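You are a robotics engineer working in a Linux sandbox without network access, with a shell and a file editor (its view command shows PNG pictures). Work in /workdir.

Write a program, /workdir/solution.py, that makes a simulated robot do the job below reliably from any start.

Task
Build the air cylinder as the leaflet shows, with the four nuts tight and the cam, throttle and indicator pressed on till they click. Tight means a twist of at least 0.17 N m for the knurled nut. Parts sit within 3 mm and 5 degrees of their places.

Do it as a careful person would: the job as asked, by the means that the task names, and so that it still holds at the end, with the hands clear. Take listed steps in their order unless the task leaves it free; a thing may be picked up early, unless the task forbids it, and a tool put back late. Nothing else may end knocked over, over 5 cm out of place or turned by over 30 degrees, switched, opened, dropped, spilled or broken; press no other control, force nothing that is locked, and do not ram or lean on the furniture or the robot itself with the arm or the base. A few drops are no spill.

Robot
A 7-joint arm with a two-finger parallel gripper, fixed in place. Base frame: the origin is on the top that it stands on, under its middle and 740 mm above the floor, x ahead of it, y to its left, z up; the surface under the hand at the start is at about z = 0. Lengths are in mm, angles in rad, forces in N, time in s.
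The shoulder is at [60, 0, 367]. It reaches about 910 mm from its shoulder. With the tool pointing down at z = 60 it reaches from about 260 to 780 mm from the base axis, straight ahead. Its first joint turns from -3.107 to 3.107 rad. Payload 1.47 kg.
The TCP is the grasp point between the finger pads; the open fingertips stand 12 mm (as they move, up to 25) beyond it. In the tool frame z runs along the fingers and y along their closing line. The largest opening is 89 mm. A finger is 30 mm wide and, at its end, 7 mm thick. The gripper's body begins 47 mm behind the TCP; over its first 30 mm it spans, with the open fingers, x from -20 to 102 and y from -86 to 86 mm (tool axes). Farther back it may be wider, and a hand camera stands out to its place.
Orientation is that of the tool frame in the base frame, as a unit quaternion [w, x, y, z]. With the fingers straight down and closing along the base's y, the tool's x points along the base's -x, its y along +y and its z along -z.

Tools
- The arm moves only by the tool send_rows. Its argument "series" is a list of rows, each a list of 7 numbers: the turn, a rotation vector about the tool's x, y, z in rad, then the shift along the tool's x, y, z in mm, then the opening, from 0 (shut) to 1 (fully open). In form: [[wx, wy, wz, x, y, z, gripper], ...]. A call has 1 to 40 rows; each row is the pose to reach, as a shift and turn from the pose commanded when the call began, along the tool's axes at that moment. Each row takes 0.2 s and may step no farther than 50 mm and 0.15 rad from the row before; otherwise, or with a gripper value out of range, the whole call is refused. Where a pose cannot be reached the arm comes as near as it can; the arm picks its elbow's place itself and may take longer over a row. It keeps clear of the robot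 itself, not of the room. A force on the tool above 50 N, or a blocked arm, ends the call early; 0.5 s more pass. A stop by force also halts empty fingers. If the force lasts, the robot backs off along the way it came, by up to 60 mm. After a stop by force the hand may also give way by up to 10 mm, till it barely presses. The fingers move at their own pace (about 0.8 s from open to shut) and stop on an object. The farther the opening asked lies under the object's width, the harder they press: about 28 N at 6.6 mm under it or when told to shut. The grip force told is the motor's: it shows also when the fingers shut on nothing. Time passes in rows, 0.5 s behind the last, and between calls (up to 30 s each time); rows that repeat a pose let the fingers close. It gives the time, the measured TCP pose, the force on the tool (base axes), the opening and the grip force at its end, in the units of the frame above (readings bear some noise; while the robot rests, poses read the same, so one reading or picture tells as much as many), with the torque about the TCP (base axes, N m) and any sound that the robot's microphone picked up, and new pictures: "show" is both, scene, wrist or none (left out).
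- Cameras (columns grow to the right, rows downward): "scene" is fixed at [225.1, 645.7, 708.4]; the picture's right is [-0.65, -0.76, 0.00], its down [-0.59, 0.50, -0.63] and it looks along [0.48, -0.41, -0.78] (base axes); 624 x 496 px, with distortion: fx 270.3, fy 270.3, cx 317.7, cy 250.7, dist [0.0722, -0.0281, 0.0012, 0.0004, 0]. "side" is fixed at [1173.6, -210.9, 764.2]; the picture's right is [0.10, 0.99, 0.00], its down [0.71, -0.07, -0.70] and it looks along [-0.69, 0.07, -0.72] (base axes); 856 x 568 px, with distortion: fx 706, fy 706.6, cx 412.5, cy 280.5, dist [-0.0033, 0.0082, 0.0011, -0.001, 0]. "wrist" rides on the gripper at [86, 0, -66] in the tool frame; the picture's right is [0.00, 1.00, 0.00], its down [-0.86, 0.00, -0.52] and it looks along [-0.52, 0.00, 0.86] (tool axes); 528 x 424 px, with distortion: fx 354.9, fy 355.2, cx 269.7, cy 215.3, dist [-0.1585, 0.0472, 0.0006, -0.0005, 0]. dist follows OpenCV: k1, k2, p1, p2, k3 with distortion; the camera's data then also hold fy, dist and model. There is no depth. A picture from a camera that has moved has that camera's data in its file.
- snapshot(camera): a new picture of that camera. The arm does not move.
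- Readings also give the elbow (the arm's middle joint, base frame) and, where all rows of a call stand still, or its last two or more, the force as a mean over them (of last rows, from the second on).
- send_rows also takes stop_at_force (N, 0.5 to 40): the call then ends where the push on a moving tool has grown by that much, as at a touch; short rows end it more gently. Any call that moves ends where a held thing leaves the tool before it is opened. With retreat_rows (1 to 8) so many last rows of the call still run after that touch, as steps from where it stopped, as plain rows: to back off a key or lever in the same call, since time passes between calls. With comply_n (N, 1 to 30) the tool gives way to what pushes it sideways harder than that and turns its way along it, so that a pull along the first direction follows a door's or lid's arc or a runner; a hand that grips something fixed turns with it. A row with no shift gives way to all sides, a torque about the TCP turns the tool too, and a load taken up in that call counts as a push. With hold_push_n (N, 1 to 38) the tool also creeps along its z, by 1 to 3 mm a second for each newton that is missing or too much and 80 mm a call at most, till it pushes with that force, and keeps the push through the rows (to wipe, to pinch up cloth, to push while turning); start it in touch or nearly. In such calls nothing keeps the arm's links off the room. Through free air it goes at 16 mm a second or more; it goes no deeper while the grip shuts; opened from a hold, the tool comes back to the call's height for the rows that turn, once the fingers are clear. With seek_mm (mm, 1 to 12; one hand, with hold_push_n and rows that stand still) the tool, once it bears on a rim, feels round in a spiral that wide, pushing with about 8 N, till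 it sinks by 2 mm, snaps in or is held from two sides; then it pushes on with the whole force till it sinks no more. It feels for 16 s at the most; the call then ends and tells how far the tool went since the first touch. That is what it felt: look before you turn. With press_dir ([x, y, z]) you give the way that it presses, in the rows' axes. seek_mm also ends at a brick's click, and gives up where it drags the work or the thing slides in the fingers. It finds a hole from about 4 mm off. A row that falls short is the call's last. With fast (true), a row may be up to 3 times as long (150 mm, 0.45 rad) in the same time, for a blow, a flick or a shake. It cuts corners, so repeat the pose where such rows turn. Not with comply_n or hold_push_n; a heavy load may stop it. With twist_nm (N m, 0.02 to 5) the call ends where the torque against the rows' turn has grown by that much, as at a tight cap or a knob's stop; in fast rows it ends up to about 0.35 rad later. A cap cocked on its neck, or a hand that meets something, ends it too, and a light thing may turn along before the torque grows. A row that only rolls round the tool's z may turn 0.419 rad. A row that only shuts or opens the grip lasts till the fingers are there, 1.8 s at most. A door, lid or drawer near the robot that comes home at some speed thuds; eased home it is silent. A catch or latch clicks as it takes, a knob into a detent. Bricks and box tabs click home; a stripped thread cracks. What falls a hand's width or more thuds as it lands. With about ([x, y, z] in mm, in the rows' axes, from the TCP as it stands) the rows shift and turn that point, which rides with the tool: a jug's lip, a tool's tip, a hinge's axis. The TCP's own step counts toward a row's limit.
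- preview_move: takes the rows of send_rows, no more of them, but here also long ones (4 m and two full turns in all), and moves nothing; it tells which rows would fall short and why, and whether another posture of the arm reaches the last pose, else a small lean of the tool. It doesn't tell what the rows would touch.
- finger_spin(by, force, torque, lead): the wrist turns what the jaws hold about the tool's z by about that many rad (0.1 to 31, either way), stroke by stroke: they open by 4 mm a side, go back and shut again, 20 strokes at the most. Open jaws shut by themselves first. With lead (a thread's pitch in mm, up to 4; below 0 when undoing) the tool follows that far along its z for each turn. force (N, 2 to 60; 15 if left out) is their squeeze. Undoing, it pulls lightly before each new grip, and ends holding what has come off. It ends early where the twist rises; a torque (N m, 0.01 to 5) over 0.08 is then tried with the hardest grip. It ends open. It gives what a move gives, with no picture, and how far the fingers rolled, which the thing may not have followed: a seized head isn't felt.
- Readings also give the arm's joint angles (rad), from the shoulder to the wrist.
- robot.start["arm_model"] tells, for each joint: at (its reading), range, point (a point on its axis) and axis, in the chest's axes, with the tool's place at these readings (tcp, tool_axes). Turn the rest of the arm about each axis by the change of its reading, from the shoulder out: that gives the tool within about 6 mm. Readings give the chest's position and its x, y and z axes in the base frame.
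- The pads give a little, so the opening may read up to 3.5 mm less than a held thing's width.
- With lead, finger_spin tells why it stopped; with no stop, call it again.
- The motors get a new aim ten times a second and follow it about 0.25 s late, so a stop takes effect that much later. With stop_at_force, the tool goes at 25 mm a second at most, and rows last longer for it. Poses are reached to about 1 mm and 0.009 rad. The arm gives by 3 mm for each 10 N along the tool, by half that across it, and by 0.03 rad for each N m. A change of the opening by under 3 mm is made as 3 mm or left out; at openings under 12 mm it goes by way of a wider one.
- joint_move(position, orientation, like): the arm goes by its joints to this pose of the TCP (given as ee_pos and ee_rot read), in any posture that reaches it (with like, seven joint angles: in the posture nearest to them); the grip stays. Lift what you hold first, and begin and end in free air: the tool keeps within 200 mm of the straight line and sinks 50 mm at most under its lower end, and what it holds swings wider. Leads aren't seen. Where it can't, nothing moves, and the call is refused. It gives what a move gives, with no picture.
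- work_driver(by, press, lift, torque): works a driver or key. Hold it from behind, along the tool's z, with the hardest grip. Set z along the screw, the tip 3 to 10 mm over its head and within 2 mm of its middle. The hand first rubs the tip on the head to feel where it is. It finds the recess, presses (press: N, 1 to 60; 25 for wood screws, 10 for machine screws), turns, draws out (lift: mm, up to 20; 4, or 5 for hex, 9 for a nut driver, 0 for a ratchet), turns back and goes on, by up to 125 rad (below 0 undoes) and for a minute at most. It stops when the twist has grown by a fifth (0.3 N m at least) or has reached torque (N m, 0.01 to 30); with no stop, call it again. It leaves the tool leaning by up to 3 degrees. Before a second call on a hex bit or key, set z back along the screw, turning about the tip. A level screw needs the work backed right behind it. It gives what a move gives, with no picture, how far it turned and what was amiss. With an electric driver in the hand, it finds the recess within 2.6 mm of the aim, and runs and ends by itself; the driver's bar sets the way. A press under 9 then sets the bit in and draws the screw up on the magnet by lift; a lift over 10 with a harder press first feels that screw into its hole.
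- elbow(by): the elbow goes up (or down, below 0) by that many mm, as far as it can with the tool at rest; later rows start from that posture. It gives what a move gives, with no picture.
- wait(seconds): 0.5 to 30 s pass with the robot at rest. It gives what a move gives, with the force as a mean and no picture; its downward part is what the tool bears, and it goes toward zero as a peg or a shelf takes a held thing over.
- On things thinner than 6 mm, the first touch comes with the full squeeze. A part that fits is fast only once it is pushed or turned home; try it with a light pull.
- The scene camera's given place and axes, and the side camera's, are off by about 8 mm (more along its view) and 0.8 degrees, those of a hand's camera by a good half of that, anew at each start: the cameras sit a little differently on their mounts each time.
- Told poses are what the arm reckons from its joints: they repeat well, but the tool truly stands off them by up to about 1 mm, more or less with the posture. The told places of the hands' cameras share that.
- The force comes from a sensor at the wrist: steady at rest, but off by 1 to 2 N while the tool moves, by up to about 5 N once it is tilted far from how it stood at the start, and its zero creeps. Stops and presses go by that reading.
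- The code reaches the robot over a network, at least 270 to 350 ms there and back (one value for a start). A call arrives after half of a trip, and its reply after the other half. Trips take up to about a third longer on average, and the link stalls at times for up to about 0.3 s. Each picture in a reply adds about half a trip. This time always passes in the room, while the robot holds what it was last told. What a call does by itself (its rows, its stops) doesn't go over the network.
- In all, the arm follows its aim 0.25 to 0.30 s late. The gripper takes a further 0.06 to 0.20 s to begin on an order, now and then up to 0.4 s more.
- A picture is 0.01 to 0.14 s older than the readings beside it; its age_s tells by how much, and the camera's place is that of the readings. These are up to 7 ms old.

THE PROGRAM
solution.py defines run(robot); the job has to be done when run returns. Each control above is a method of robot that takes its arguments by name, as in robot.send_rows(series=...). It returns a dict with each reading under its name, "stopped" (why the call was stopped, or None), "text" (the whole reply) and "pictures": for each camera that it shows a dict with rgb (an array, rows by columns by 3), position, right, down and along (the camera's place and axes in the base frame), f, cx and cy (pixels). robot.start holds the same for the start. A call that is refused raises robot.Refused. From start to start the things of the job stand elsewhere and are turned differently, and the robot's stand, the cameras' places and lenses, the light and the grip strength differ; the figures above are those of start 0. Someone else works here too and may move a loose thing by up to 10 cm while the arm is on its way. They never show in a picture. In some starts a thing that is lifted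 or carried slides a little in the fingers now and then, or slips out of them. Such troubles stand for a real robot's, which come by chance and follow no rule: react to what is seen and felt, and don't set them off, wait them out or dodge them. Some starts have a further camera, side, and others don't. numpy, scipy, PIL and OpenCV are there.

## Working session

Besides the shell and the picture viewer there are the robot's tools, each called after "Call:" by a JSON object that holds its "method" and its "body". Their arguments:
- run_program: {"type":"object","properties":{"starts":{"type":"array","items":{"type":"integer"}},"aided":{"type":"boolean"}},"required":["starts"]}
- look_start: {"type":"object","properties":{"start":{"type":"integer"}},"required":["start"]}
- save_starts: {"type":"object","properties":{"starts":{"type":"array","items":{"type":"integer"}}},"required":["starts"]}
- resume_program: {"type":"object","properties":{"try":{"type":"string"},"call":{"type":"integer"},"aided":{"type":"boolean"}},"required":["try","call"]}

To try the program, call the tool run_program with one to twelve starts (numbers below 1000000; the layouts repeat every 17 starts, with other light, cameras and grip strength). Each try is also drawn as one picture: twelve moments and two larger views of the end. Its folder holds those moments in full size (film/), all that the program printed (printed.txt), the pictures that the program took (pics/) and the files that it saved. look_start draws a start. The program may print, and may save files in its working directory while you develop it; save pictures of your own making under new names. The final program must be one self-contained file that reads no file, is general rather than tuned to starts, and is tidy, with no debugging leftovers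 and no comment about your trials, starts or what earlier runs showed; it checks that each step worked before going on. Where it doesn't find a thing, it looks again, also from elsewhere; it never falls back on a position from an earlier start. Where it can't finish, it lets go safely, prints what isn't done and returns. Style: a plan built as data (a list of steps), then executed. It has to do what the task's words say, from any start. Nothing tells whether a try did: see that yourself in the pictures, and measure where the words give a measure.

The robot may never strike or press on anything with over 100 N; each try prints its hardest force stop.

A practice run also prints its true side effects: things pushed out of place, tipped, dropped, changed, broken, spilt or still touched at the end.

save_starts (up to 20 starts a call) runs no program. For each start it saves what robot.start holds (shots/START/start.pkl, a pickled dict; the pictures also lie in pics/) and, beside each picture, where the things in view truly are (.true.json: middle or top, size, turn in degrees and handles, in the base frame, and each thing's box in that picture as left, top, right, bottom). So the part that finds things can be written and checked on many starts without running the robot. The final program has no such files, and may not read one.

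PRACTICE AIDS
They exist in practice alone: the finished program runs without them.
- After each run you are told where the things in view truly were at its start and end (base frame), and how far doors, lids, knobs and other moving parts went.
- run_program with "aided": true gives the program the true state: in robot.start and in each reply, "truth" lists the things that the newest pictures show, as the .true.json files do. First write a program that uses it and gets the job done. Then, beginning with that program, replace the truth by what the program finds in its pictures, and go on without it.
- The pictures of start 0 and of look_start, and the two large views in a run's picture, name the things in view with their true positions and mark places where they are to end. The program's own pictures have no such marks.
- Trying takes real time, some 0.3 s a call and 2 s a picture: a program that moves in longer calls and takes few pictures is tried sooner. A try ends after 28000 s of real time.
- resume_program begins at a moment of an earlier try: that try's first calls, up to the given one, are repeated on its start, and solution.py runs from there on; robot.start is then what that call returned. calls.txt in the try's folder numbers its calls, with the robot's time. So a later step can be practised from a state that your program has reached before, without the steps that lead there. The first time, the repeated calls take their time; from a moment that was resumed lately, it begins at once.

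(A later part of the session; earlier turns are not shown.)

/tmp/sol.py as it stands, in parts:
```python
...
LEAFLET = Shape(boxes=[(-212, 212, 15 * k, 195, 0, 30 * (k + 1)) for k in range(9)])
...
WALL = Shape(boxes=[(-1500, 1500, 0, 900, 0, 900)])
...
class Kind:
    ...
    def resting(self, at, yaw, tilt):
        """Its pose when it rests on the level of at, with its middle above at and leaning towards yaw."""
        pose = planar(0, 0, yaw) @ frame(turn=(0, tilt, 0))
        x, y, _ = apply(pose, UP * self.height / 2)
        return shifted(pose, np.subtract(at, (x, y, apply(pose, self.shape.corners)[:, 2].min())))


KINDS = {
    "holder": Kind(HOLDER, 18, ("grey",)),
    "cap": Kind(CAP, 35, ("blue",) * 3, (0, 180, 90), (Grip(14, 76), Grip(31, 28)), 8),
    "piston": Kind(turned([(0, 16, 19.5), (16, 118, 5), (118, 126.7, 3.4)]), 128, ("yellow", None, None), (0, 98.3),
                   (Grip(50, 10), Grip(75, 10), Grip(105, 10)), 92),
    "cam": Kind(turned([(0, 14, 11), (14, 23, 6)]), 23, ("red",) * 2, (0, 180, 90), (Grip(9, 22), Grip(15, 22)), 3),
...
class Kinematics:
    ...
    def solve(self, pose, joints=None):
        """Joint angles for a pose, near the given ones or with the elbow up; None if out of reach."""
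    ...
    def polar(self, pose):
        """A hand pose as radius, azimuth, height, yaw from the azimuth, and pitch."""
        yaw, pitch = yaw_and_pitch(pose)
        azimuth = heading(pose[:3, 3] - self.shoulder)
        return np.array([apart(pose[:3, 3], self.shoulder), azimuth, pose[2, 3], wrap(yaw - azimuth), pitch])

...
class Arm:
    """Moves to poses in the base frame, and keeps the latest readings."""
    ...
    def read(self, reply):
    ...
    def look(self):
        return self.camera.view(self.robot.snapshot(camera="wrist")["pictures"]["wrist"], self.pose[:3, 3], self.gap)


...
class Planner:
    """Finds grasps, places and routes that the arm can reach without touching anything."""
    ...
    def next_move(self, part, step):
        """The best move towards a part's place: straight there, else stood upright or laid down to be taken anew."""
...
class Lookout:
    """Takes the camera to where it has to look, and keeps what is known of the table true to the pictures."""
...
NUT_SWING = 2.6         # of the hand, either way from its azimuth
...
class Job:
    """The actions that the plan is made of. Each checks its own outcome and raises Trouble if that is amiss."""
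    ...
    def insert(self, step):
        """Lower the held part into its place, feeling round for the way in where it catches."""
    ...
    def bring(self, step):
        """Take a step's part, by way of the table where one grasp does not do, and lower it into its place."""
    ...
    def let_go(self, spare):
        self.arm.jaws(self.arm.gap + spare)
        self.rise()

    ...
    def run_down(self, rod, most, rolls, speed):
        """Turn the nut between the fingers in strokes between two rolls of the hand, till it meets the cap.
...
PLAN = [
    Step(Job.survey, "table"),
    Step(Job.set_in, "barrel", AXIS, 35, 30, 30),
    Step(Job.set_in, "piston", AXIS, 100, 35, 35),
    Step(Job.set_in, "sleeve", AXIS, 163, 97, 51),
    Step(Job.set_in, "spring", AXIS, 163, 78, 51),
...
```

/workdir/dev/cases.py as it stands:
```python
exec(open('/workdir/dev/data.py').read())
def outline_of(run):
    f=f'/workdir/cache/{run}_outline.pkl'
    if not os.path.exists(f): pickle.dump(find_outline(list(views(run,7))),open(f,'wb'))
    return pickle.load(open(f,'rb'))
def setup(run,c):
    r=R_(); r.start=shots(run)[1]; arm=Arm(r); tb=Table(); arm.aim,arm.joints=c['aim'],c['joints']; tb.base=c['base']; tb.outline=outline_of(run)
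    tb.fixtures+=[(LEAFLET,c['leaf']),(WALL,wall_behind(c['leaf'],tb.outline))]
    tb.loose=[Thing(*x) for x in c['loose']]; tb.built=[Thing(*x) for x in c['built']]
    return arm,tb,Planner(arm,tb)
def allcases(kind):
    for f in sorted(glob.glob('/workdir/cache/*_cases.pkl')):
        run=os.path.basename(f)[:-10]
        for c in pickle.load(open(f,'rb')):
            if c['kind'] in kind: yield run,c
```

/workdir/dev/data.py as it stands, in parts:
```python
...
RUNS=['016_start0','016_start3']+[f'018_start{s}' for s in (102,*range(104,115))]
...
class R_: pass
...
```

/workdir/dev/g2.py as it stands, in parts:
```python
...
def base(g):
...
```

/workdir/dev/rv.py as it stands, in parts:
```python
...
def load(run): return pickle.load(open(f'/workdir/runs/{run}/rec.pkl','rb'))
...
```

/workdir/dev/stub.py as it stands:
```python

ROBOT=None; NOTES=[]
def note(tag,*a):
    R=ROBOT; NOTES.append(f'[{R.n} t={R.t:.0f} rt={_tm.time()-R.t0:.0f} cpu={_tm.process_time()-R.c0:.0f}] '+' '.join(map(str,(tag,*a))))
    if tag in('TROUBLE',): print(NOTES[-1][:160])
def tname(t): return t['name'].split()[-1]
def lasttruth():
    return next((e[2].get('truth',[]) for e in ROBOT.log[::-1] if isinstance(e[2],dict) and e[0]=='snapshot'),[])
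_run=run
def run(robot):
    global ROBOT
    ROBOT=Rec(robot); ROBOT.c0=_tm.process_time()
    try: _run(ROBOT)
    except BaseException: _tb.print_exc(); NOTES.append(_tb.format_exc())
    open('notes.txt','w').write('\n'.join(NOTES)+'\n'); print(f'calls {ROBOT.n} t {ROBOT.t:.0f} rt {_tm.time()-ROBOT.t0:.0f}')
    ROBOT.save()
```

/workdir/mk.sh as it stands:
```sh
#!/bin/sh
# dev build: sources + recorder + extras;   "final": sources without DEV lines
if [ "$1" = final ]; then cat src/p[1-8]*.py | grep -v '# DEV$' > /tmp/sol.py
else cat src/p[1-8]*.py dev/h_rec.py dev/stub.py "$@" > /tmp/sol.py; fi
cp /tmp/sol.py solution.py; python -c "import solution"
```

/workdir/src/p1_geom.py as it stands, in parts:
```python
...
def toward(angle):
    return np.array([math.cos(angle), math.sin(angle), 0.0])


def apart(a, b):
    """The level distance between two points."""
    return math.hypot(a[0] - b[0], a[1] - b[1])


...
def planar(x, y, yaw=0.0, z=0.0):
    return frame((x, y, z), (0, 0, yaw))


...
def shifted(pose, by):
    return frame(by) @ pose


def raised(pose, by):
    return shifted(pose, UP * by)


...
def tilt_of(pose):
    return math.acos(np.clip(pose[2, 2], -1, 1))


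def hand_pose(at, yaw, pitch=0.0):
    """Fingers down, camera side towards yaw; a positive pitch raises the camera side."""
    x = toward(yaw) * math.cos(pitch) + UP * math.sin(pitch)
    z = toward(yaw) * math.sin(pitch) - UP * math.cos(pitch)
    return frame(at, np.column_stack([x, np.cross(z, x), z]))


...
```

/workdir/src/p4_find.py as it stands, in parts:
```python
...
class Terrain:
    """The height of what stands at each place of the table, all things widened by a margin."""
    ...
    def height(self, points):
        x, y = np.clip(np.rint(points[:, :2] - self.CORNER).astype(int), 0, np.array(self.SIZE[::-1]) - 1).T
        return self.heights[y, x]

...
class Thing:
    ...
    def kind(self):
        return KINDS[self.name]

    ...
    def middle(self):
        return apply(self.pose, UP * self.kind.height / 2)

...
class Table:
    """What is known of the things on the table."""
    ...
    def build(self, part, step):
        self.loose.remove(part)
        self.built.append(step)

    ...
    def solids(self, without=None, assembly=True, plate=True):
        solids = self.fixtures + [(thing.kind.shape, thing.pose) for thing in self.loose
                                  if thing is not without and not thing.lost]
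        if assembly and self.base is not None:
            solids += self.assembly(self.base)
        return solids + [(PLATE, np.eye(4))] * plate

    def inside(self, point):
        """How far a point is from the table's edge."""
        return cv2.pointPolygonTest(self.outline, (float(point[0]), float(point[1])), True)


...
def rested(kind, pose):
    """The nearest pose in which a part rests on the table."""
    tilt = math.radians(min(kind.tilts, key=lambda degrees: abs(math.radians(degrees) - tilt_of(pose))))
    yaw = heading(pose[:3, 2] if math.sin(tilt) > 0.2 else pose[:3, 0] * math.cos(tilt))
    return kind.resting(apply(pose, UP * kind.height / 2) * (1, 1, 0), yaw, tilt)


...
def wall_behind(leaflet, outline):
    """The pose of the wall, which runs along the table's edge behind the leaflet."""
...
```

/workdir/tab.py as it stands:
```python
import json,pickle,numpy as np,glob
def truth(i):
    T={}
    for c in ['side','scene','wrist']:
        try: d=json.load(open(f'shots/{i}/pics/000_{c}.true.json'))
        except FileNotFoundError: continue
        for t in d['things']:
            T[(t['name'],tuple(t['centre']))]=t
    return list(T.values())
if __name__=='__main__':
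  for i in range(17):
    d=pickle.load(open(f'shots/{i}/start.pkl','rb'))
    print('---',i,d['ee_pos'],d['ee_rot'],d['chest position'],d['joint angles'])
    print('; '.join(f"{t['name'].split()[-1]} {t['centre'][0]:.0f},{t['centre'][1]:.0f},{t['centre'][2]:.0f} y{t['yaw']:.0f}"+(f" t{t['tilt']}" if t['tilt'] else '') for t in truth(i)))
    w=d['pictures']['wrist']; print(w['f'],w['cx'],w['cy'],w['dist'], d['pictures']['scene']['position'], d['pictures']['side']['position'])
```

```bash
cd /workdir && cat > dev/tplan.py <<'EOF'
exec(open('/workdir/dev/cases.py').read())
sys.path.insert(0,'/workdir')
from tab import truth
LEAF={8:(419,-250,180),12:(223,-363,135),13:(207,-513,138),16:(200,-480,135)}
OUTL={}
for run in RUNS: OUTL[int(run.split('start')[1])%17]=run
def setup17(s):
    r=R_(); r.start=pickle.load(open(f'/workdir/shots/{s}/start.pkl','rb')); arm=Arm(r); tb=Table()
    arm.aim=hand_pose((420,0,400),0); arm.joints=arm.kinematics.solve(arm.aim)
    T=truth(s); lf=LEAF.get(s)
    for t in T:
        n=t['name'].split()[-1]; x,y,_=t['centre']; yaw=math.radians(t['yaw'])
        if n=='base': tb.base=planar(x,y,yaw)@planar(0,15)
        elif n=='leaflet': lf=(x,y,t['yaw'])
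        else: tb.loose.append(Thing(n,KINDS[n].resting((x,y,0),yaw,math.radians(t['tilt']))))
    L=planar(lf[0],lf[1],math.radians(lf[2]))@planar(0,-96); tb.fixtures.append((LEAFLET,L))
    if s in OUTL: tb.outline=outline_of(OUTL[s]); tb.fixtures.append((WALL,wall_behind(L,tb.outline)))
    else:
        pts=np.array([t.middle[:2] for t in tb.loose]); pts=np.vstack([pts+100*toward(a)[:2] for a in np.arange(8)*math.pi/4])
        tb.outline=cv2.convexHull(pts.astype(np.float32))
    return arm,tb,Planner(arm,tb)
def do(arm,tb,pl,part,st):
    out=[]
    for k in range(5):
        t0=time.time()
        try: m=pl.next_move(part,st)
        except Trouble: out.append(f'FAIL at {part.middle.round()} r{arm.kinematics.polar(part.pose)[0]:.0f} tilt {tilt_of(part.pose):.2f} ({time.time()-t0:.1f}s)'); break
        a,b=arm.kinematics.polar(m.pick),arm.kinematics.polar(m.place)
        out.append(f'[r{a[0]:.0f} psi{a[3]:.1f} p{math.degrees(a[4]):.0f} w{m.width} e{np.linalg.norm(m.entry-m.pick):.0f} -> r{b[0]:.0f} psi{b[3]:.1f} p{math.degrees(b[4]):.0f}{" B" if pl.bend<.7 else ""} {time.time()-t0:.1f}s]')
        arm.aim=raised(m.place,50); arm.joints=arm.kinematics.solve(arm.aim,arm.kinematics.solve(m.place)); part.pose=m.place@m.held
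        if m.final: break
        part.pose=rested(part.kind,part.pose)
    return out
STEPS=[s for s in PLAN if s.name in KINDS]
if __name__=='__main__':
  mode=sys.argv[1]
  for s in map(int,sys.argv[2:]):
    arm,tb,pl=setup17(s); print('---',s,flush=True); rng=np.random.default_rng(s)
    for st in STEPS:
        part=min((t for t in tb.loose if t.name==st.name),key=lambda t:apart(t.middle,tb.base[:3,3])); tag=''
        if mode!='plain':
            while True:
                at=part.middle*(1,1,0)+toward(rng.uniform(0,7))*rng.uniform(50,100)
                if Terrain(tb.solids(without=part),int(part.kind.height/2+25)).height(at[None])[0]==0 and tb.inside(at)>30 and np.linalg.norm(at)<850: break
            tilt=rng.choice(part.kind.tilts) if mode=='fall' else part.kind.tilts[0]; tag=f'({tilt})'
            part.pose=part.kind.resting(at,rng.uniform(0,7),math.radians(tilt))
        out=do(arm,tb,pl,part,st)
        if len(out)>1 or ' p0 ' not in out[0]: print('  ',st.name,tag,*out,flush=True)
        tb.build(part,st)
EOF
(python dev/tplan.py plain 0 1 2 3 4 5 6 7 8 > /tmp/a.txt 2>&1 & python dev/tplan.py plain 9 10 11 12 13 14 15 16 > /tmp/b.txt 2>&1; wait); cat /tmp/a.txt /tmp/b.txt
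```

```text
--- 0
   barrel  [r801 psi0.0 p30 w47 e0 -> r674 psi0.0 p30 1.3s] [r680 psi0.0 p0 w47 e0 -> r558 psi-0.1 p0 0.1s]
   cap  [r765 psi0.1 p23 w76 e0 -> r681 psi0.0 p23 0.4s] [r680 psi-0.0 p0 w76 e0 -> r558 psi-0.1 p0 0.1s]
   nut  [r182 psi0.0 p-15 w22 e0 -> r379 psi0.0 p-15 0.6s] [r380 psi0.0 p0 w22 e0 -> r589 psi-0.1 p0 0.1s]
   throttle  [r390 psi2.7 p60 w17 e0 -> r593 psi1.3 p-30 0.2s]
   indicator  [r341 psi1.7 p60 w16 e0 -> r551 psi1.3 p-30 0.1s]
--- 1
   nut  [r484 psi-0.3 p7 w22 e0 -> r380 psi0.5 p7 0.2s] [r380 psi-0.6 p0 w22 e0 -> r542 psi-0.4 p0 0.1s]
   throttle  [r354 psi1.4 p60 w17 e0 -> r593 psi1.0 p-30 0.1s]
--- 2
   bush  [r823 psi0.0 p45 w22 e0 -> r672 psi-0.5 p45 2.5s] [r680 psi0.0 p0 w22 e0 -> r440 psi-0.3 p0 0.1s]
   indicator  [r273 psi-0.2 p-8 w16 e0 -> r373 psi-0.5 p-7 2.7s] [r374 psi2.6 p0 w16 e0 -> r434 psi-1.3 p90 0.7s]
--- 3
   cam  [r166 psi0.0 p-30 w22 e50 -> r472 psi0.0 p-30 0.7s] [r470 psi0.0 p0 w22 e0 -> r348 psi0.4 p0 0.1s]
   throttle  [r181 psi-1.1 p-23 w17 e0 -> r405 psi0.0 p-22 0.9s] [r395 psi0.0 p53 w17 e0 -> r350 psi1.7 p-38 0.2s]
   indicator  [r344 psi-2.2 p60 w16 e0 -> r306 psi1.7 p-30 0.4s]
--- 4
   piston  [r797 psi0.0 p30 w10 e0 -> r673 psi0.0 p30 0.6s] [r680 psi0.0 p0 w10 e0 -> r447 psi0.0 p0 0.1s]
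   sleeve  [r800 psi0.0 p30 w20 e0 -> r677 psi0.0 p30 1.6s] [r680 psi0.0 p0 w20 e0 -> r447 psi0.0 p0 0.1s]
   cap  [r763 psi0.8 p22 w76 e0 -> r681 psi0.0 p22 0.6s] [r680 psi0.0 p0 w76 e0 -> r447 psi0.0 p0 0.1s]
   nut  [r190 psi0.0 p-15 w22 e0 -> r379 psi0.0 p-15 0.6s] [r380 psi0.0 p0 w22 e0 -> r419 psi-0.0 p0 0.1s]
   throttle  [r201 psi1.7 p-38 w17 e0 -> r374 psi-1.1 p52 1.1s]
   indicator  [r284 psi0.0 p-8 w16 e0 -> r402 psi0.0 p-7 1.1s] [r396 psi0.0 p45 w16 e0 -> r367 psi-2.5 p-45 0.4s]
--- 5
   barrel  [r736 psi-0.0 p7 w47 e0 -> r589 psi0.0 p7 0.3s] [r590 psi0.0 p0 w47 e0 -> r433 psi0.1 p0 0.1s]
   nut  [r167 psi0.0 p-15 w22 e0 -> r379 psi0.0 p-15 0.4s] [r380 psi0.0 p0 w22 e0 -> r463 psi0.1 p0 0.1s]
   throttle  [r291 psi-1.3 p-15 w17 e0 -> r506 psi-2.0 p75 0.4s]
   indicator  [r102 psi-0.4 p-30 w16 e50 -> r376 psi0.5 p-30 1.5s] [r375 psi-2.6 p-23 w16 e0 -> r506 psi-2.1 p67 0.5s]
--- 6
   spring  [r813 psi0.0 p37 w36 e0 -> r672 psi0.0 p38 1.5s] [r680 psi0.0 p0 w36 e0 -> r499 psi-0.7 p0 0.1s]
   cap  [r739 psi-0.4 p15 w76 e0 -> r681 psi0.0 p15 0.4s] [r680 psi0.0 p0 w76 e0 -> r499 psi-0.7 p0 0.1s]
   throttle  [r291 psi-2.4 p-15 w17 e0 -> r450 psi1.8 p75 1.0s]
--- 7
   cap  [r824 psi0.3 p45 w76 e0 -> r678 psi-0.5 p45 0.8s] [r680 psi-0.5 p0 w76 e0 -> r424 psi0.0 p0 0.1s]
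   nut  [r201 psi0.0 p-7 w22 e0 -> r380 psi0.0 p-7 0.3s] [r380 psi0.0 p0 w22 e0 -> r397 psi0.1 p0 0.1s]
   cam  [r157 psi-0.0 p-23 w22 e0 -> r410 psi0.0 p-23 0.7s] [r410 psi0.0 p0 w22 e0 -> r424 psi0.0 p0 0.1s]
   indicator  [r280 psi-1.7 p53 w16 e0 -> r409 psi1.4 p-38 0.2s]
--- 8
   barrel  [r716 psi0.0 p7 w47 e0 -> r679 psi0.0 p7 0.4s] [r680 psi0.0 p0 w47 e0 -> r411 psi-0.1 p0 0.1s]
   cap  [r800 psi-0.3 p30 w76 e0 -> r680 psi0.0 p30 0.6s] [r680 psi0.0 p0 w76 e0 -> r411 psi-0.1 p0 0.1s]
   nut  [r311 psi-1.2 p7 w22 e0 -> r530 psi0.0 p7 0.1s] [r530 psi0.0 p0 w22 e0 -> r437 psi-0.0 p0 0.0s]
   throttle  [r269 psi-0.5 p0 w17 e0 -> r376 psi0.0 p0 0.4s] [r368 psi-0.0 p45 w17 e0 -> r450 psi1.3 p-45 0.1s]
   indicator  [r298 psi2.6 p-7 w16 e0 -> r397 psi-1.4 p83 0.4s]
--- 9
   barrel  [r819 psi0.0 p38 w47 e0 -> r674 psi-0.5 p38 2.2s] [r680 psi0.0 p0 w47 e0 -> r483 psi0.7 p0 0.1s]
   cap  [r770 psi-0.4 p23 w76 e0 -> r681 psi0.0 p22 0.5s] [r680 psi0.0 p0 w76 e0 -> r483 psi0.7 p0 0.1s]
   throttle  [r350 psi1.3 p38 w17 e0 -> r556 psi1.1 p-52 0.2s]
   indicator  [r494 psi-0.2 p60 w16 e0 -> r539 psi0.5 p-30 0.3s]
--- 10
   barrel  [r738 psi0.0 p7 w47 e0 -> r679 psi0.0 p7 0.5s] [r680 psi0.0 p0 w47 e0 -> r416 psi-0.6 p0 0.1s]
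   cap  [r774 psi0.2 p23 w76 e0 -> r681 psi0.0 p23 0.3s] [r680 psi0.0 p0 w76 e0 -> r416 psi-0.6 p0 0.1s]
   nut  [r187 psi0.0 p-15 w22 e0 -> r379 psi0.0 p-15 0.5s] [r380 psi0.0 p0 w22 e0 -> r377 psi-0.6 p0 0.1s]
   bush  [r796 psi0.0 p30 w22 e0 -> r674 psi0.0 p30 1.2s] [r680 psi0.0 p0 w22 e0 -> r416 psi-0.6 p0 0.1s]
   throttle  [r459 psi-0.1 p0 w17 e0 -> r468 psi-1.0 p0 1.1s] [r461 psi-1.0 p60 w17 e0 -> r355 psi-2.0 p-30 0.1s]
   indicator  [r252 psi-0.6 p0 w16 e0 -> r527 psi1.0 p0 3.4s] [r524 psi1.0 p38 w16 e0 -> r384 psi-2.5 p-52 0.1s]
--- 11
   piston  [r734 psi-0.0 p30 w10 e0 -> r673 psi0.0 p30 0.3s] [r680 psi0.0 p0 w10 e0 -> r614 psi-0.2 p0 0.1s]
   sleeve  [r783 psi0.0 p22 w20 e0 -> r529 psi0.0 p23 0.6s] [r530 psi0.0 p0 w20 e0 -> r614 psi-0.2 p0 0.1s]
   cap  [r790 psi-0.1 p30 w28 e0 -> r677 psi0.0 p30 1.2s] [r680 psi0.0 p0 w76 e0 -> r614 psi-0.2 p0 0.1s]
   nut  [r217 psi-0.9 p-8 w22 e0 -> r380 psi0.0 p-7 0.3s] [r380 psi0.0 p0 w22 e0 -> r582 psi-0.2 p0 0.1s]
   throttle  [r399 psi1.1 p53 w17 e0 -> r581 psi-1.6 p-38 0.1s]
   indicator  [r450 psi0.9 p45 w16 e0 -> r625 psi-1.6 p-45 0.2s]
--- 12
   piston  [r783 psi0.0 p30 w10 e0 -> r673 psi0.0 p30 0.4s] [r680 psi0.0 p0 w10 e0 -> r394 psi0.1 p0 0.1s]
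   spring  [r824 psi0.0 p45 w36 e0 -> r672 psi-0.5 p45 1.6s] [r680 psi0.0 p0 w36 e0 -> r394 psi0.1 p0 0.1s]
   throttle  [r448 psi-1.5 p0 w17 e0 -> r444 psi-0.5 p0 1.0s] [r455 psi2.7 p60 w17 e0 -> r314 psi-2.5 p-30 0.2s]
   indicator  [r375 psi0.4 p0 w16 e0 -> r386 psi-0.5 p0 1.4s] [r398 psi2.7 p60 w16 e0 -> r321 psi-2.4 p-30 0.2s]
--- 13
   throttle  [r347 psi-1.4 p0 w17 e0 -> r384 psi0.5 p0 0.7s] [r395 psi-2.7 p60 w17 e0 -> r430 psi-1.9 p-30 0.2s]
   indicator  [r349 psi0.2 p0 w16 e0 -> r377 psi-1.0 p0 1.7s] [r374 psi-1.0 p38 w16 e0 -> r461 psi-2.4 p-52 0.1s]
--- 14
   piston  [r863 psi0.0 p52 w10 e0 -> r670 psi0.0 p52 B 19.6s] [r680 psi0.0 p0 w10 e0 -> r501 psi-0.2 p0 0.1s]
   spring  [r712 psi0.0 p7 w36 e0 -> r678 psi0.0 p7 0.3s] [r680 psi0.0 p0 w36 e0 -> r501 psi-0.2 p0 0.1s]
   nut  [r206 psi-0.0 p-7 w22 e0 -> r380 psi0.0 p-7 0.3s] [r380 psi0.0 p0 w22 e0 -> r533 psi-0.2 p0 0.0s]
   bush  [r735 psi0.0 p7 w22 e0 -> r678 psi0.0 p7 0.3s] [r680 psi0.0 p0 w22 e0 -> r501 psi-0.2 p0 0.1s]
   throttle  [r395 psi0.1 p53 w17 e0 -> r551 psi0.7 p-38 0.3s]
   indicator  [r257 psi-0.9 p0 w16 e0 -> r374 psi-0.5 p0 1.3s] [r374 psi2.6 p0 w16 e0 -> r485 psi-1.1 p90 0.4s]
--- 15
   cap  [r791 psi-0.0 p30 w76 e0 -> r680 psi0.0 p30 0.7s] [r680 psi0.0 p0 w76 e0 -> r467 psi-0.1 p0 0.1s]
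   nut  [r190 psi0.0 p-15 w22 e0 -> r379 psi0.0 p-15 0.6s] [r380 psi0.0 p0 w22 e0 -> r437 psi-0.0 p0 0.1s]
   cam  [r379 psi-0.6 p15 w22 e0 -> r383 psi-0.5 p15 1.4s] [r380 psi0.0 p0 w22 e0 -> r467 psi-0.1 p0 0.1s]
--- 16
   cap  [r762 psi-0.8 p23 w76 e0 -> r681 psi0.0 p23 0.6s] [r680 psi0.0 p0 w76 e0 -> r514 psi-0.2 p0 0.1s]
   nut  [r217 psi0.0 p-7 w22 e0 -> r380 psi0.5 p-7 0.5s] [r380 psi0.6 p0 w22 e0 -> r546 psi-0.2 p0 0.1s]
   nut  [r154 psi0.0 p-23 w22 e0 -> r381 psi0.0 p-22 0.5s] [r380 psi0.0 p0 w22 e0 -> r538 psi-0.1 p0 0.1s]
   bush  [r748 psi0.0 p15 w22 e0 -> r677 psi0.0 p15 0.5s] [r680 psi0.0 p0 w22 e0 -> r514 psi-0.2 p0 0.1s]
   throttle  [r373 psi-1.6 p53 w17 e0 -> r586 psi-0.9 p-38 0.4s]
   indicator  [r302 psi-1.5 p0 w16 e0 -> r380 psi-1.5 p0 3.1s] [r379 psi-1.6 p60 w16 e0 -> r594 psi-0.7 p-30 0.1s]
```

```bash
cd /workdir && cat > dev/exp2.py <<'EOF'
_rng=np.random.default_rng()
def x_nut(self,step):
    self.bring(step); self.run_down(step.at,3,(NUT_SWING,-NUT_SWING),0.4); self.let_go(5); self.arm.look(); note('truth',[(t['centre'],t['foot_top_z']) for t in lasttruth() if tname(t) in('nut','base')])
_tb0=Lookout.track_base
def x_track(self,view,held=()):
    ok=_tb0(self,view,held)
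    if held:
        d=toward(_rng.uniform(0,7))*_rng.uniform(1.5,3); note('OFFSET',d@self.table.base[:3,:3]); self.table.base=shifted(self.table.base,d); self.undo=-d
    return ok
Lookout.track_base=x_track
_ins=Job.insert
def x_insert(self,step):
    try: _ins(self,step)
    finally: self.table.base=shifted(self.table.base,getattr(self.lookout,'undo',np.zeros(3))); self.lookout.undo=np.zeros(3)
Job.insert=x_insert
PLAN[:]=PLAN[:3]+[replace(PLAN[6],action=x_nut)]+PLAN[-4:-1]
EOF
./mk.sh dev/exp2.py; (python dev/tplan.py fall 0 1 2 3 4 5 6 7 8 9 10 11 12 13 14 15 16 > /tmp/a.txt 2>&1 &)
```

```text
(no output)
```

Call:
{"method": "run_program", "body": {"starts": [119,120,124,126,128,133], "aided": true}}

```text
start 119: the program ran to its end; ended at 558 s after 221 calls; force stops 0; side effects: none; picture: runs/019_start119/film.png
truly, at the start (base frame, mm): cylinder base middle [489.0, -360.0, 63.0], turned 133.0 degrees; cylinder barrel middle [678.0, -519.0, 35.0], turned -114.0 degrees; piston middle [350.0, -295.0, 64.0], turned -42.0 degrees; stop sleeve middle [628.0, -200.0, 10.0], turned -99.0 degrees; return spring middle [615.0, -293.0, 22.0], turned -82.0 degrees; front cap middle [726.0, -375.0, 18.0], turned 68.0 degrees; guide bush middle [568.0, -479.0, 12.0], turned -132.0 degrees; knurled nut middle [453.0, -139.0, 9.0], turned -21.0 degrees; knurled nut middle [231.0, 64.0, 9.0], turned -161.0 degrees; knurled nut middle [347.0, 47.0, 9.0], turned -86.0 degrees; knurled nut middle [363.0, -8.0, 9.0], turned 138.0 degrees; trip cam middle [291.0, -176.0, 12.0], turned 5.0 degrees; air throttle middle [434.0, -5.0, 9.0], turned -28.0 degrees; pressure indicator middle [384.0, -103.0, 8.0], turned -105.0 degrees; leaflet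 middle [246.0, -436.0, 133.0], turned 145.0 degrees
truly, at the end (base frame, mm): cylinder base middle [489.0, -360.0, 63.0], turned 133.0 degrees; cylinder barrel middle [478.0, -371.0, 65.0], turned -115.0 degrees; piston middle [478.0, -371.0, 99.0], turned -47.0 degrees; stop sleeve middle [628.0, -200.0, 10.0], turned -99.0 degrees; return spring middle [615.0, -293.0, 22.0], turned -82.0 degrees; front cap middle [726.0, -375.0, 18.0], turned 68.0 degrees; guide bush middle [568.0, -479.0, 12.0], turned -132.0 degrees; knurled nut middle [476.0, -410.0, 128.0], turned 140.0 degrees; knurled nut middle [231.0, 64.0, 9.0], turned -161.0 degrees; knurled nut middle [347.0, 47.0, 9.0], turned -86.0 degrees; knurled nut middle [363.0, -8.0, 9.0], turned 138.0 degrees; trip cam middle [478.0, -371.0, 165.0], turned -12.0 degrees; air throttle middle [538.0, -344.0, 56.0], turned 42.0 degrees; pressure indicator middle [508.0, -312.0, 53.0], turned 57.0 degrees; leaflet middle [246.0, -436.0, 133.0], turned 145.0 degrees; fitting holder middle [258.0, -95.0, 9.0], turned 135.0 degrees
[131 t=321 rt=272 cpu=28] TROUBLE the cam does not go in
The air cylinder is built.
calls 221 t 558 rt 456

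start 120: the program ran to its end; ended at 369 s after 158 calls; force stops 0; side effects: none; picture: runs/019_start120/film.png
truly, at the start (base frame, mm): cylinder base middle [484.0, 331.0, 63.0], turned -173.0 degrees; cylinder barrel middle [709.0, 207.0, 35.0], turned 38.0 degrees; piston middle [426.0, 22.0, 64.0], turned 56.0 degrees; stop sleeve middle [663.0, 282.0, 10.0], turned -167.0 degrees; return spring middle [623.0, 104.0, 22.0], turned 78.0 degrees; front cap middle [418.0, 190.0, 18.0], turned -77.0 degrees; guide bush middle [557.0, 130.0, 12.0], turned -129.0 degrees; knurled nut middle [258.0, 239.0, 9.0], turned 65.0 degrees; knurled nut middle [391.0, 352.0, 9.0], turned -97.0 degrees; knurled nut middle [278.0, 183.0, 9.0], turned 89.0 degrees; knurled nut middle [505.0, 24.0, 9.0], turned 126.0 degrees; trip cam middle [298.0, 63.0, 12.0], turned 79.0 degrees; air throttle middle [232.0, 312.0, 9.0], turned -39.0 degrees; pressure indicator middle [351.0, 315.0, 8.0], turned -95.0 degrees; fitting holder middle [200.0, 115.0, 9.0], turned 180.0 degrees
truly, at the end (base frame, mm): cylinder base middle [484.0, 331.0, 63.0], turned -173.0 degrees; cylinder barrel middle [486.0, 316.0, 65.0], turned 30.0 degrees; piston middle [487.0, 316.0, 99.0], turned 59.0 degrees; stop sleeve middle [663.0, 282.0, 10.0], turned -167.0 degrees; return spring middle [623.0, 104.0, 22.0], turned 78.0 degrees; front cap middle [418.0, 190.0, 18.0], turned -77.0 degrees; guide bush middle [557.0, 130.0, 12.0], turned -129.0 degrees; knurled nut middle [258.0, 239.0, 9.0], turned 65.0 degrees; knurled nut middle [517.0, 291.0, 128.0], turned 66.0 degrees; knurled nut middle [278.0, 183.0, 9.0], turned 89.0 degrees; knurled nut middle [505.0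, 24.0, 9.0], turned 126.0 degrees; trip cam middle [487.0, 316.0, 165.0], turned 72.0 degrees; air throttle middle [500.0, 380.0, 56.0], turned 84.0 degrees; pressure indicator middle [456.0, 375.0, 53.0], turned 175.0 degrees; fitting holder middle [200.0, 115.0, 9.0], turned 180.0 degrees
The air cylinder is built.
calls 158 t 368 rt 253

start 124: the program ran to its end; ended at 601 s after 233 calls; force stops 0; side effects: none; picture: runs/019_start124/film.png
truly, at the start (base frame, mm): cylinder base middle [427.0, -256.0, 63.0], turned 59.0 degrees; cylinder barrel middle [740.0, -285.0, 35.0], turned 150.0 degrees; piston middle [513.0, -432.0, 64.0], turned -30.0 degrees; stop sleeve middle [442.0, -418.0, 10.0], turned -43.0 degrees; return spring middle [263.0, -315.0, 22.0], turned -167.0 degrees; front cap middle [584.0, -325.0, 18.0], turned 71.0 degrees; guide bush middle [330.0, -173.0, 12.0], turned -53.0 degrees; knurled nut middle [228.0, 8.0, 9.0], turned -65.0 degrees; knurled nut middle [382.0, -99.0, 9.0], turned -127.0 degrees; knurled nut middle [409.0, 2.0, 9.0], turned 123.0 degrees; knurled nut middle [552.0, -124.0, 9.0], turned -78.0 degrees; trip cam middle [519.0, -174.0, 12.0], turned -167.0 degrees; air throttle middle [348.0, -38.0, 9.0], turned -82.0 degrees; pressure indicator middle [162.0, 18.0, 8.0], turned 136.0 degrees; leaflet middle [164.0, -440.0, 133.0], turned 132.0 degrees; fitting holder middle [187.0, -95.0, 9.0], turned 135.0 degrees
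truly, at the end (base frame, mm): cylinder base middle [427.0, -256.0, 63.0], turned 59.0 degrees; cylinder barrel middle [415.0, -248.0, 65.0], turned 139.0 degrees; piston middle [416.0, -248.0, 99.0], turned -19.0 degrees; stop sleeve middle [442.0, -418.0, 10.0], turned -43.0 degrees; return spring middle [263.0, -315.0, 22.0], turned -167.0 degrees; front cap middle [584.0, -325.0, 18.0], turned 71.0 degrees; guide bush middle [330.0, -173.0, 12.0], turned -53.0 degrees; knurled nut middle [228.0, 8.0, 9.0], turned -65.0 degrees; knurled nut middle [376.0, -257.0, 128.0], turned 50.0 degrees; knurled nut middle [409.0, 2.0, 9.0], turned 123.0 degrees; knurled nut middle [552.0, -124.0, 9.0], turned -78.0 degrees; trip cam middle [416.0, -248.0, 165.0], turned 178.0 degrees; air throttle middle [456.0, -299.0, 56.0], turned 42.0 degrees; pressure indicator middle [479.0, -261.0, 53.0], turned -57.0 degrees; fitting holder middle [187.0, -95.0, 9.0], turned 135.0 degrees; leaflet middle [164.0, -440.0, 133.0], turned 132.0 degrees
[59 t=157 rt=149 cpu=25] TROUBLE the arm did not get there: it fell short
[135 t=348 rt=298 cpu=28] TROUBLE the cam does not go in
The air cylinder is built.
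calls 233 t 600 rt 486

start 126: the program ran to its end; ended at 489 s after 185 calls; force stops 0; side effects: none; picture: runs/019_start126/film.png
truly, at the start (base frame, mm): cylinder base middle [367.0, -292.0, 63.0], turned 135.0 degrees; cylinder barrel middle [437.0, -371.0, 35.0], turned 53.0 degrees; piston middle [505.0, -332.0, 64.0], turned 54.0 degrees; stop sleeve middle [363.0, -133.0, 10.0], turned 149.0 degrees; return spring middle [211.0, -329.0, 22.0], turned 172.0 degrees; front cap middle [692.0, -533.0, 18.0], turned 157.0 degrees; guide bush middle [452.0, -436.0, 12.0], turned -91.0 degrees; knurled nut middle [535.0, -230.0, 9.0], turned -53.0 degrees; knurled nut middle [443.0, -149.0, 9.0], turned -7.0 degrees; knurled nut middle [201.0, -144.0, 9.0], turned -2.0 degrees; knurled nut middle [353.0, -38.0, 9.0], turned -168.0 degrees; trip cam middle [217.0, -15.0, 12.0], turned 176.0 degrees; air throttle middle [300.0, -172.0, 9.0], turned -31.0 degrees; pressure indicator middle [318.0, -102.0, 8.0], turned 63.0 degrees; leaflet middle [188.0, -594.0, 133.0], turned 140.0 degrees; fitting holder middle [152.0, -201.0, 9.0], turned 135.0 degrees
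truly, at the end (base frame, mm): cylinder base middle [365.0, -290.0, 63.0], turned 136.0 degrees; cylinder barrel middle [355.0, -301.0, 65.0], turned 50.0 degrees; piston middle [356.0, -301.0, 99.0], turned 50.0 degrees; stop sleeve middle [363.0, -133.0, 10.0], turned 149.0 degrees; return spring middle [211.0, -329.0, 22.0], turned 172.0 degrees; front cap middle [692.0, -533.0, 18.0], turned 157.0 degrees; guide bush middle [452.0, -436.0, 12.0], turned -91.0 degrees; knurled nut middle [535.0, -230.0, 9.0], turned -53.0 degrees; knurled nut middle [356.0, -341.0, 128.0], turned 158.0 degrees; knurled nut middle [201.0, -144.0, 9.0], turned -2.0 degrees; knurled nut middle [353.0, -38.0, 9.0], turned -168.0 degrees; trip cam middle [356.0, -301.0, 165.0], turned 143.0 degrees; air throttle middle [414.0, -272.0, 56.0], turned 57.0 degrees; pressure indicator middle [382.0, -241.0, 53.0], turned 51.0 degrees; fitting holder middle [152.0, -201.0, 9.0], turned 135.0 degrees; leaflet middle [188.0, -594.0, 133.0], turned 140.0 degrees
The air cylinder is built.
calls 185 t 489 rt 395

start 128: the program ran to its end; ended at 487 s after 192 calls; force stops 0; side effects: none; picture: runs/019_start128/film.png
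truly, at the start (base frame, mm): cylinder base middle [536.0, -134.0, 63.0], turned 111.0 degrees; cylinder barrel middle [799.0, -368.0, 35.0], turned -81.0 degrees; piston middle [507.0, -382.0, 64.0], turned -151.0 degrees; stop sleeve middle [685.0, -214.0, 10.0], turned -27.0 degrees; return spring middle [571.0, -272.0, 22.0], turned -28.0 degrees; front cap middle [790.0, -241.0, 18.0], turned -42.0 degrees; guide bush middle [613.0, -328.0, 12.0], turned -43.0 degrees; knurled nut middle [407.0, 5.0, 9.0], turned 154.0 degrees; knurled nut middle [460.0, -17.0, 9.0], turned -77.0 degrees; knurled nut middle [365.0, 97.0, 9.0], turned -133.0 degrees; knurled nut middle [343.0, 166.0, 9.0], turned -113.0 degrees; trip cam middle [531.0, 41.0, 12.0], turned -118.0 degrees; air throttle middle [370.0, -168.0, 9.0], turned -133.0 degrees; pressure indicator middle [467.0, -313.0, 8.0], turned 134.0 degrees; leaflet middle [223.0, -363.0, 133.0], turned 129.0 degrees; fitting holder middle [293.0, -60.0, 9.0], turned 135.0 degrees
truly, at the end (base frame, mm): cylinder base middle [535.0, -135.0, 63.0], turned 111.0 degrees; cylinder barrel middle [522.0, -140.0, 65.0], turned -91.0 degrees; piston middle [523.0, -139.0, 99.0], turned -91.0 degrees; stop sleeve middle [685.0, -214.0, 10.0], turned -27.0 degrees; return spring middle [571.0, -272.0, 22.0], turned -28.0 degrees; front cap middle [790.0, -241.0, 18.0], turned -42.0 degrees; guide bush middle [613.0, -328.0, 12.0], turned -43.0 degrees; knurled nut middle [407.0, 5.0, 9.0], turned 154.0 degrees; knurled nut middle [505.0, -176.0, 128.0], turned 134.0 degrees; knurled nut middle [365.0, 97.0, 9.0], turned -133.0 degrees; knurled nut middle [343.0, 166.0, 9.0], turned -113.0 degrees; trip cam middle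 [523.0, -139.0, 165.0], turned -80.0 degrees; air throttle middle [587.0, -138.0, 56.0], turned 54.0 degrees; pressure indicator middle [571.0, -97.0, 53.0], turned 19.0 degrees; fitting holder middle [293.0, -60.0, 9.0], turned 135.0 degrees; leaflet middle [223.0, -363.0, 133.0], turned 129.0 degrees
The air cylinder is built.
calls 192 t 486 rt 414

start 133: the program ran to its end; ended at 522 s after 203 calls; force stops 0; side effects: none; picture: runs/019_start133/film.png
truly, at the start (base frame, mm): cylinder base middle [538.0, 158.0, 63.0], turned -173.0 degrees; cylinder barrel middle [631.0, 305.0, 35.0], turned -65.0 degrees; piston middle [908.0, 207.0, 64.0], turned -17.0 degrees; stop sleeve middle [666.0, 124.0, 10.0], turned 28.0 degrees; return spring middle [774.0, 7.0, 22.0], turned -22.0 degrees; front cap middle [726.0, 233.0, 18.0], turned -96.0 degrees; guide bush middle [795.0, -55.0, 12.0], turned -24.0 degrees; knurled nut middle [199.0, 152.0, 9.0], turned -141.0 degrees; knurled nut middle [403.0, 136.0, 9.0], turned 105.0 degrees; knurled nut middle [335.0, 213.0, 9.0], turned -40.0 degrees; knurled nut middle [346.0, 319.0, 9.0], turned 62.0 degrees; trip cam middle [313.0, 124.0, 12.0], turned -156.0 degrees; air throttle middle [417.0, 202.0, 9.0], turned -147.0 degrees; pressure indicator middle [183.0, 231.0, 8.0], turned -167.0 degrees; fitting holder middle [250.0, 65.0, 9.0], turned -180.0 degrees; leaflet middle [395.0, -141.0, 133.0], turned 165.0 degrees
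truly, at the end (base frame, mm): cylinder base middle [539.0, 158.0, 63.0], turned -173.0 degrees; cylinder barrel middle [541.0, 143.0, 65.0], turned -91.0 degrees; piston middle [541.0, 142.0, 99.0], turned -24.0 degrees; stop sleeve middle [666.0, 124.0, 10.0], turned 28.0 degrees; return spring middle [774.0, 7.0, 22.0], turned -22.0 degrees; front cap middle [726.0, 233.0, 18.0], turned -96.0 degrees; guide bush middle [795.0, -55.0, 12.0], turned -24.0 degrees; knurled nut middle [199.0, 152.0, 9.0], turned -141.0 degrees; knurled nut middle [571.0, 118.0, 128.0], turned -92.0 degrees; knurled nut middle [335.0, 213.0, 9.0], turned -40.0 degrees; knurled nut middle [346.0, 319.0, 9.0], turned 62.0 degrees; trip cam middle [541.0, 142.0, 165.0], turned 161.0 degrees; air throttle middle [555.0, 207.0, 56.0], turned 94.0 degrees; pressure indicator middle [511.0, 202.0, 53.0], turned -155.0 degrees; fitting holder middle [250.0, 65.0, 9.0], turned -180.0 degrees; leaflet middle [395.0, -141.0, 133.0], turned 165.0 degrees
The air cylinder is built.
calls 203 t 522 rt 428
```

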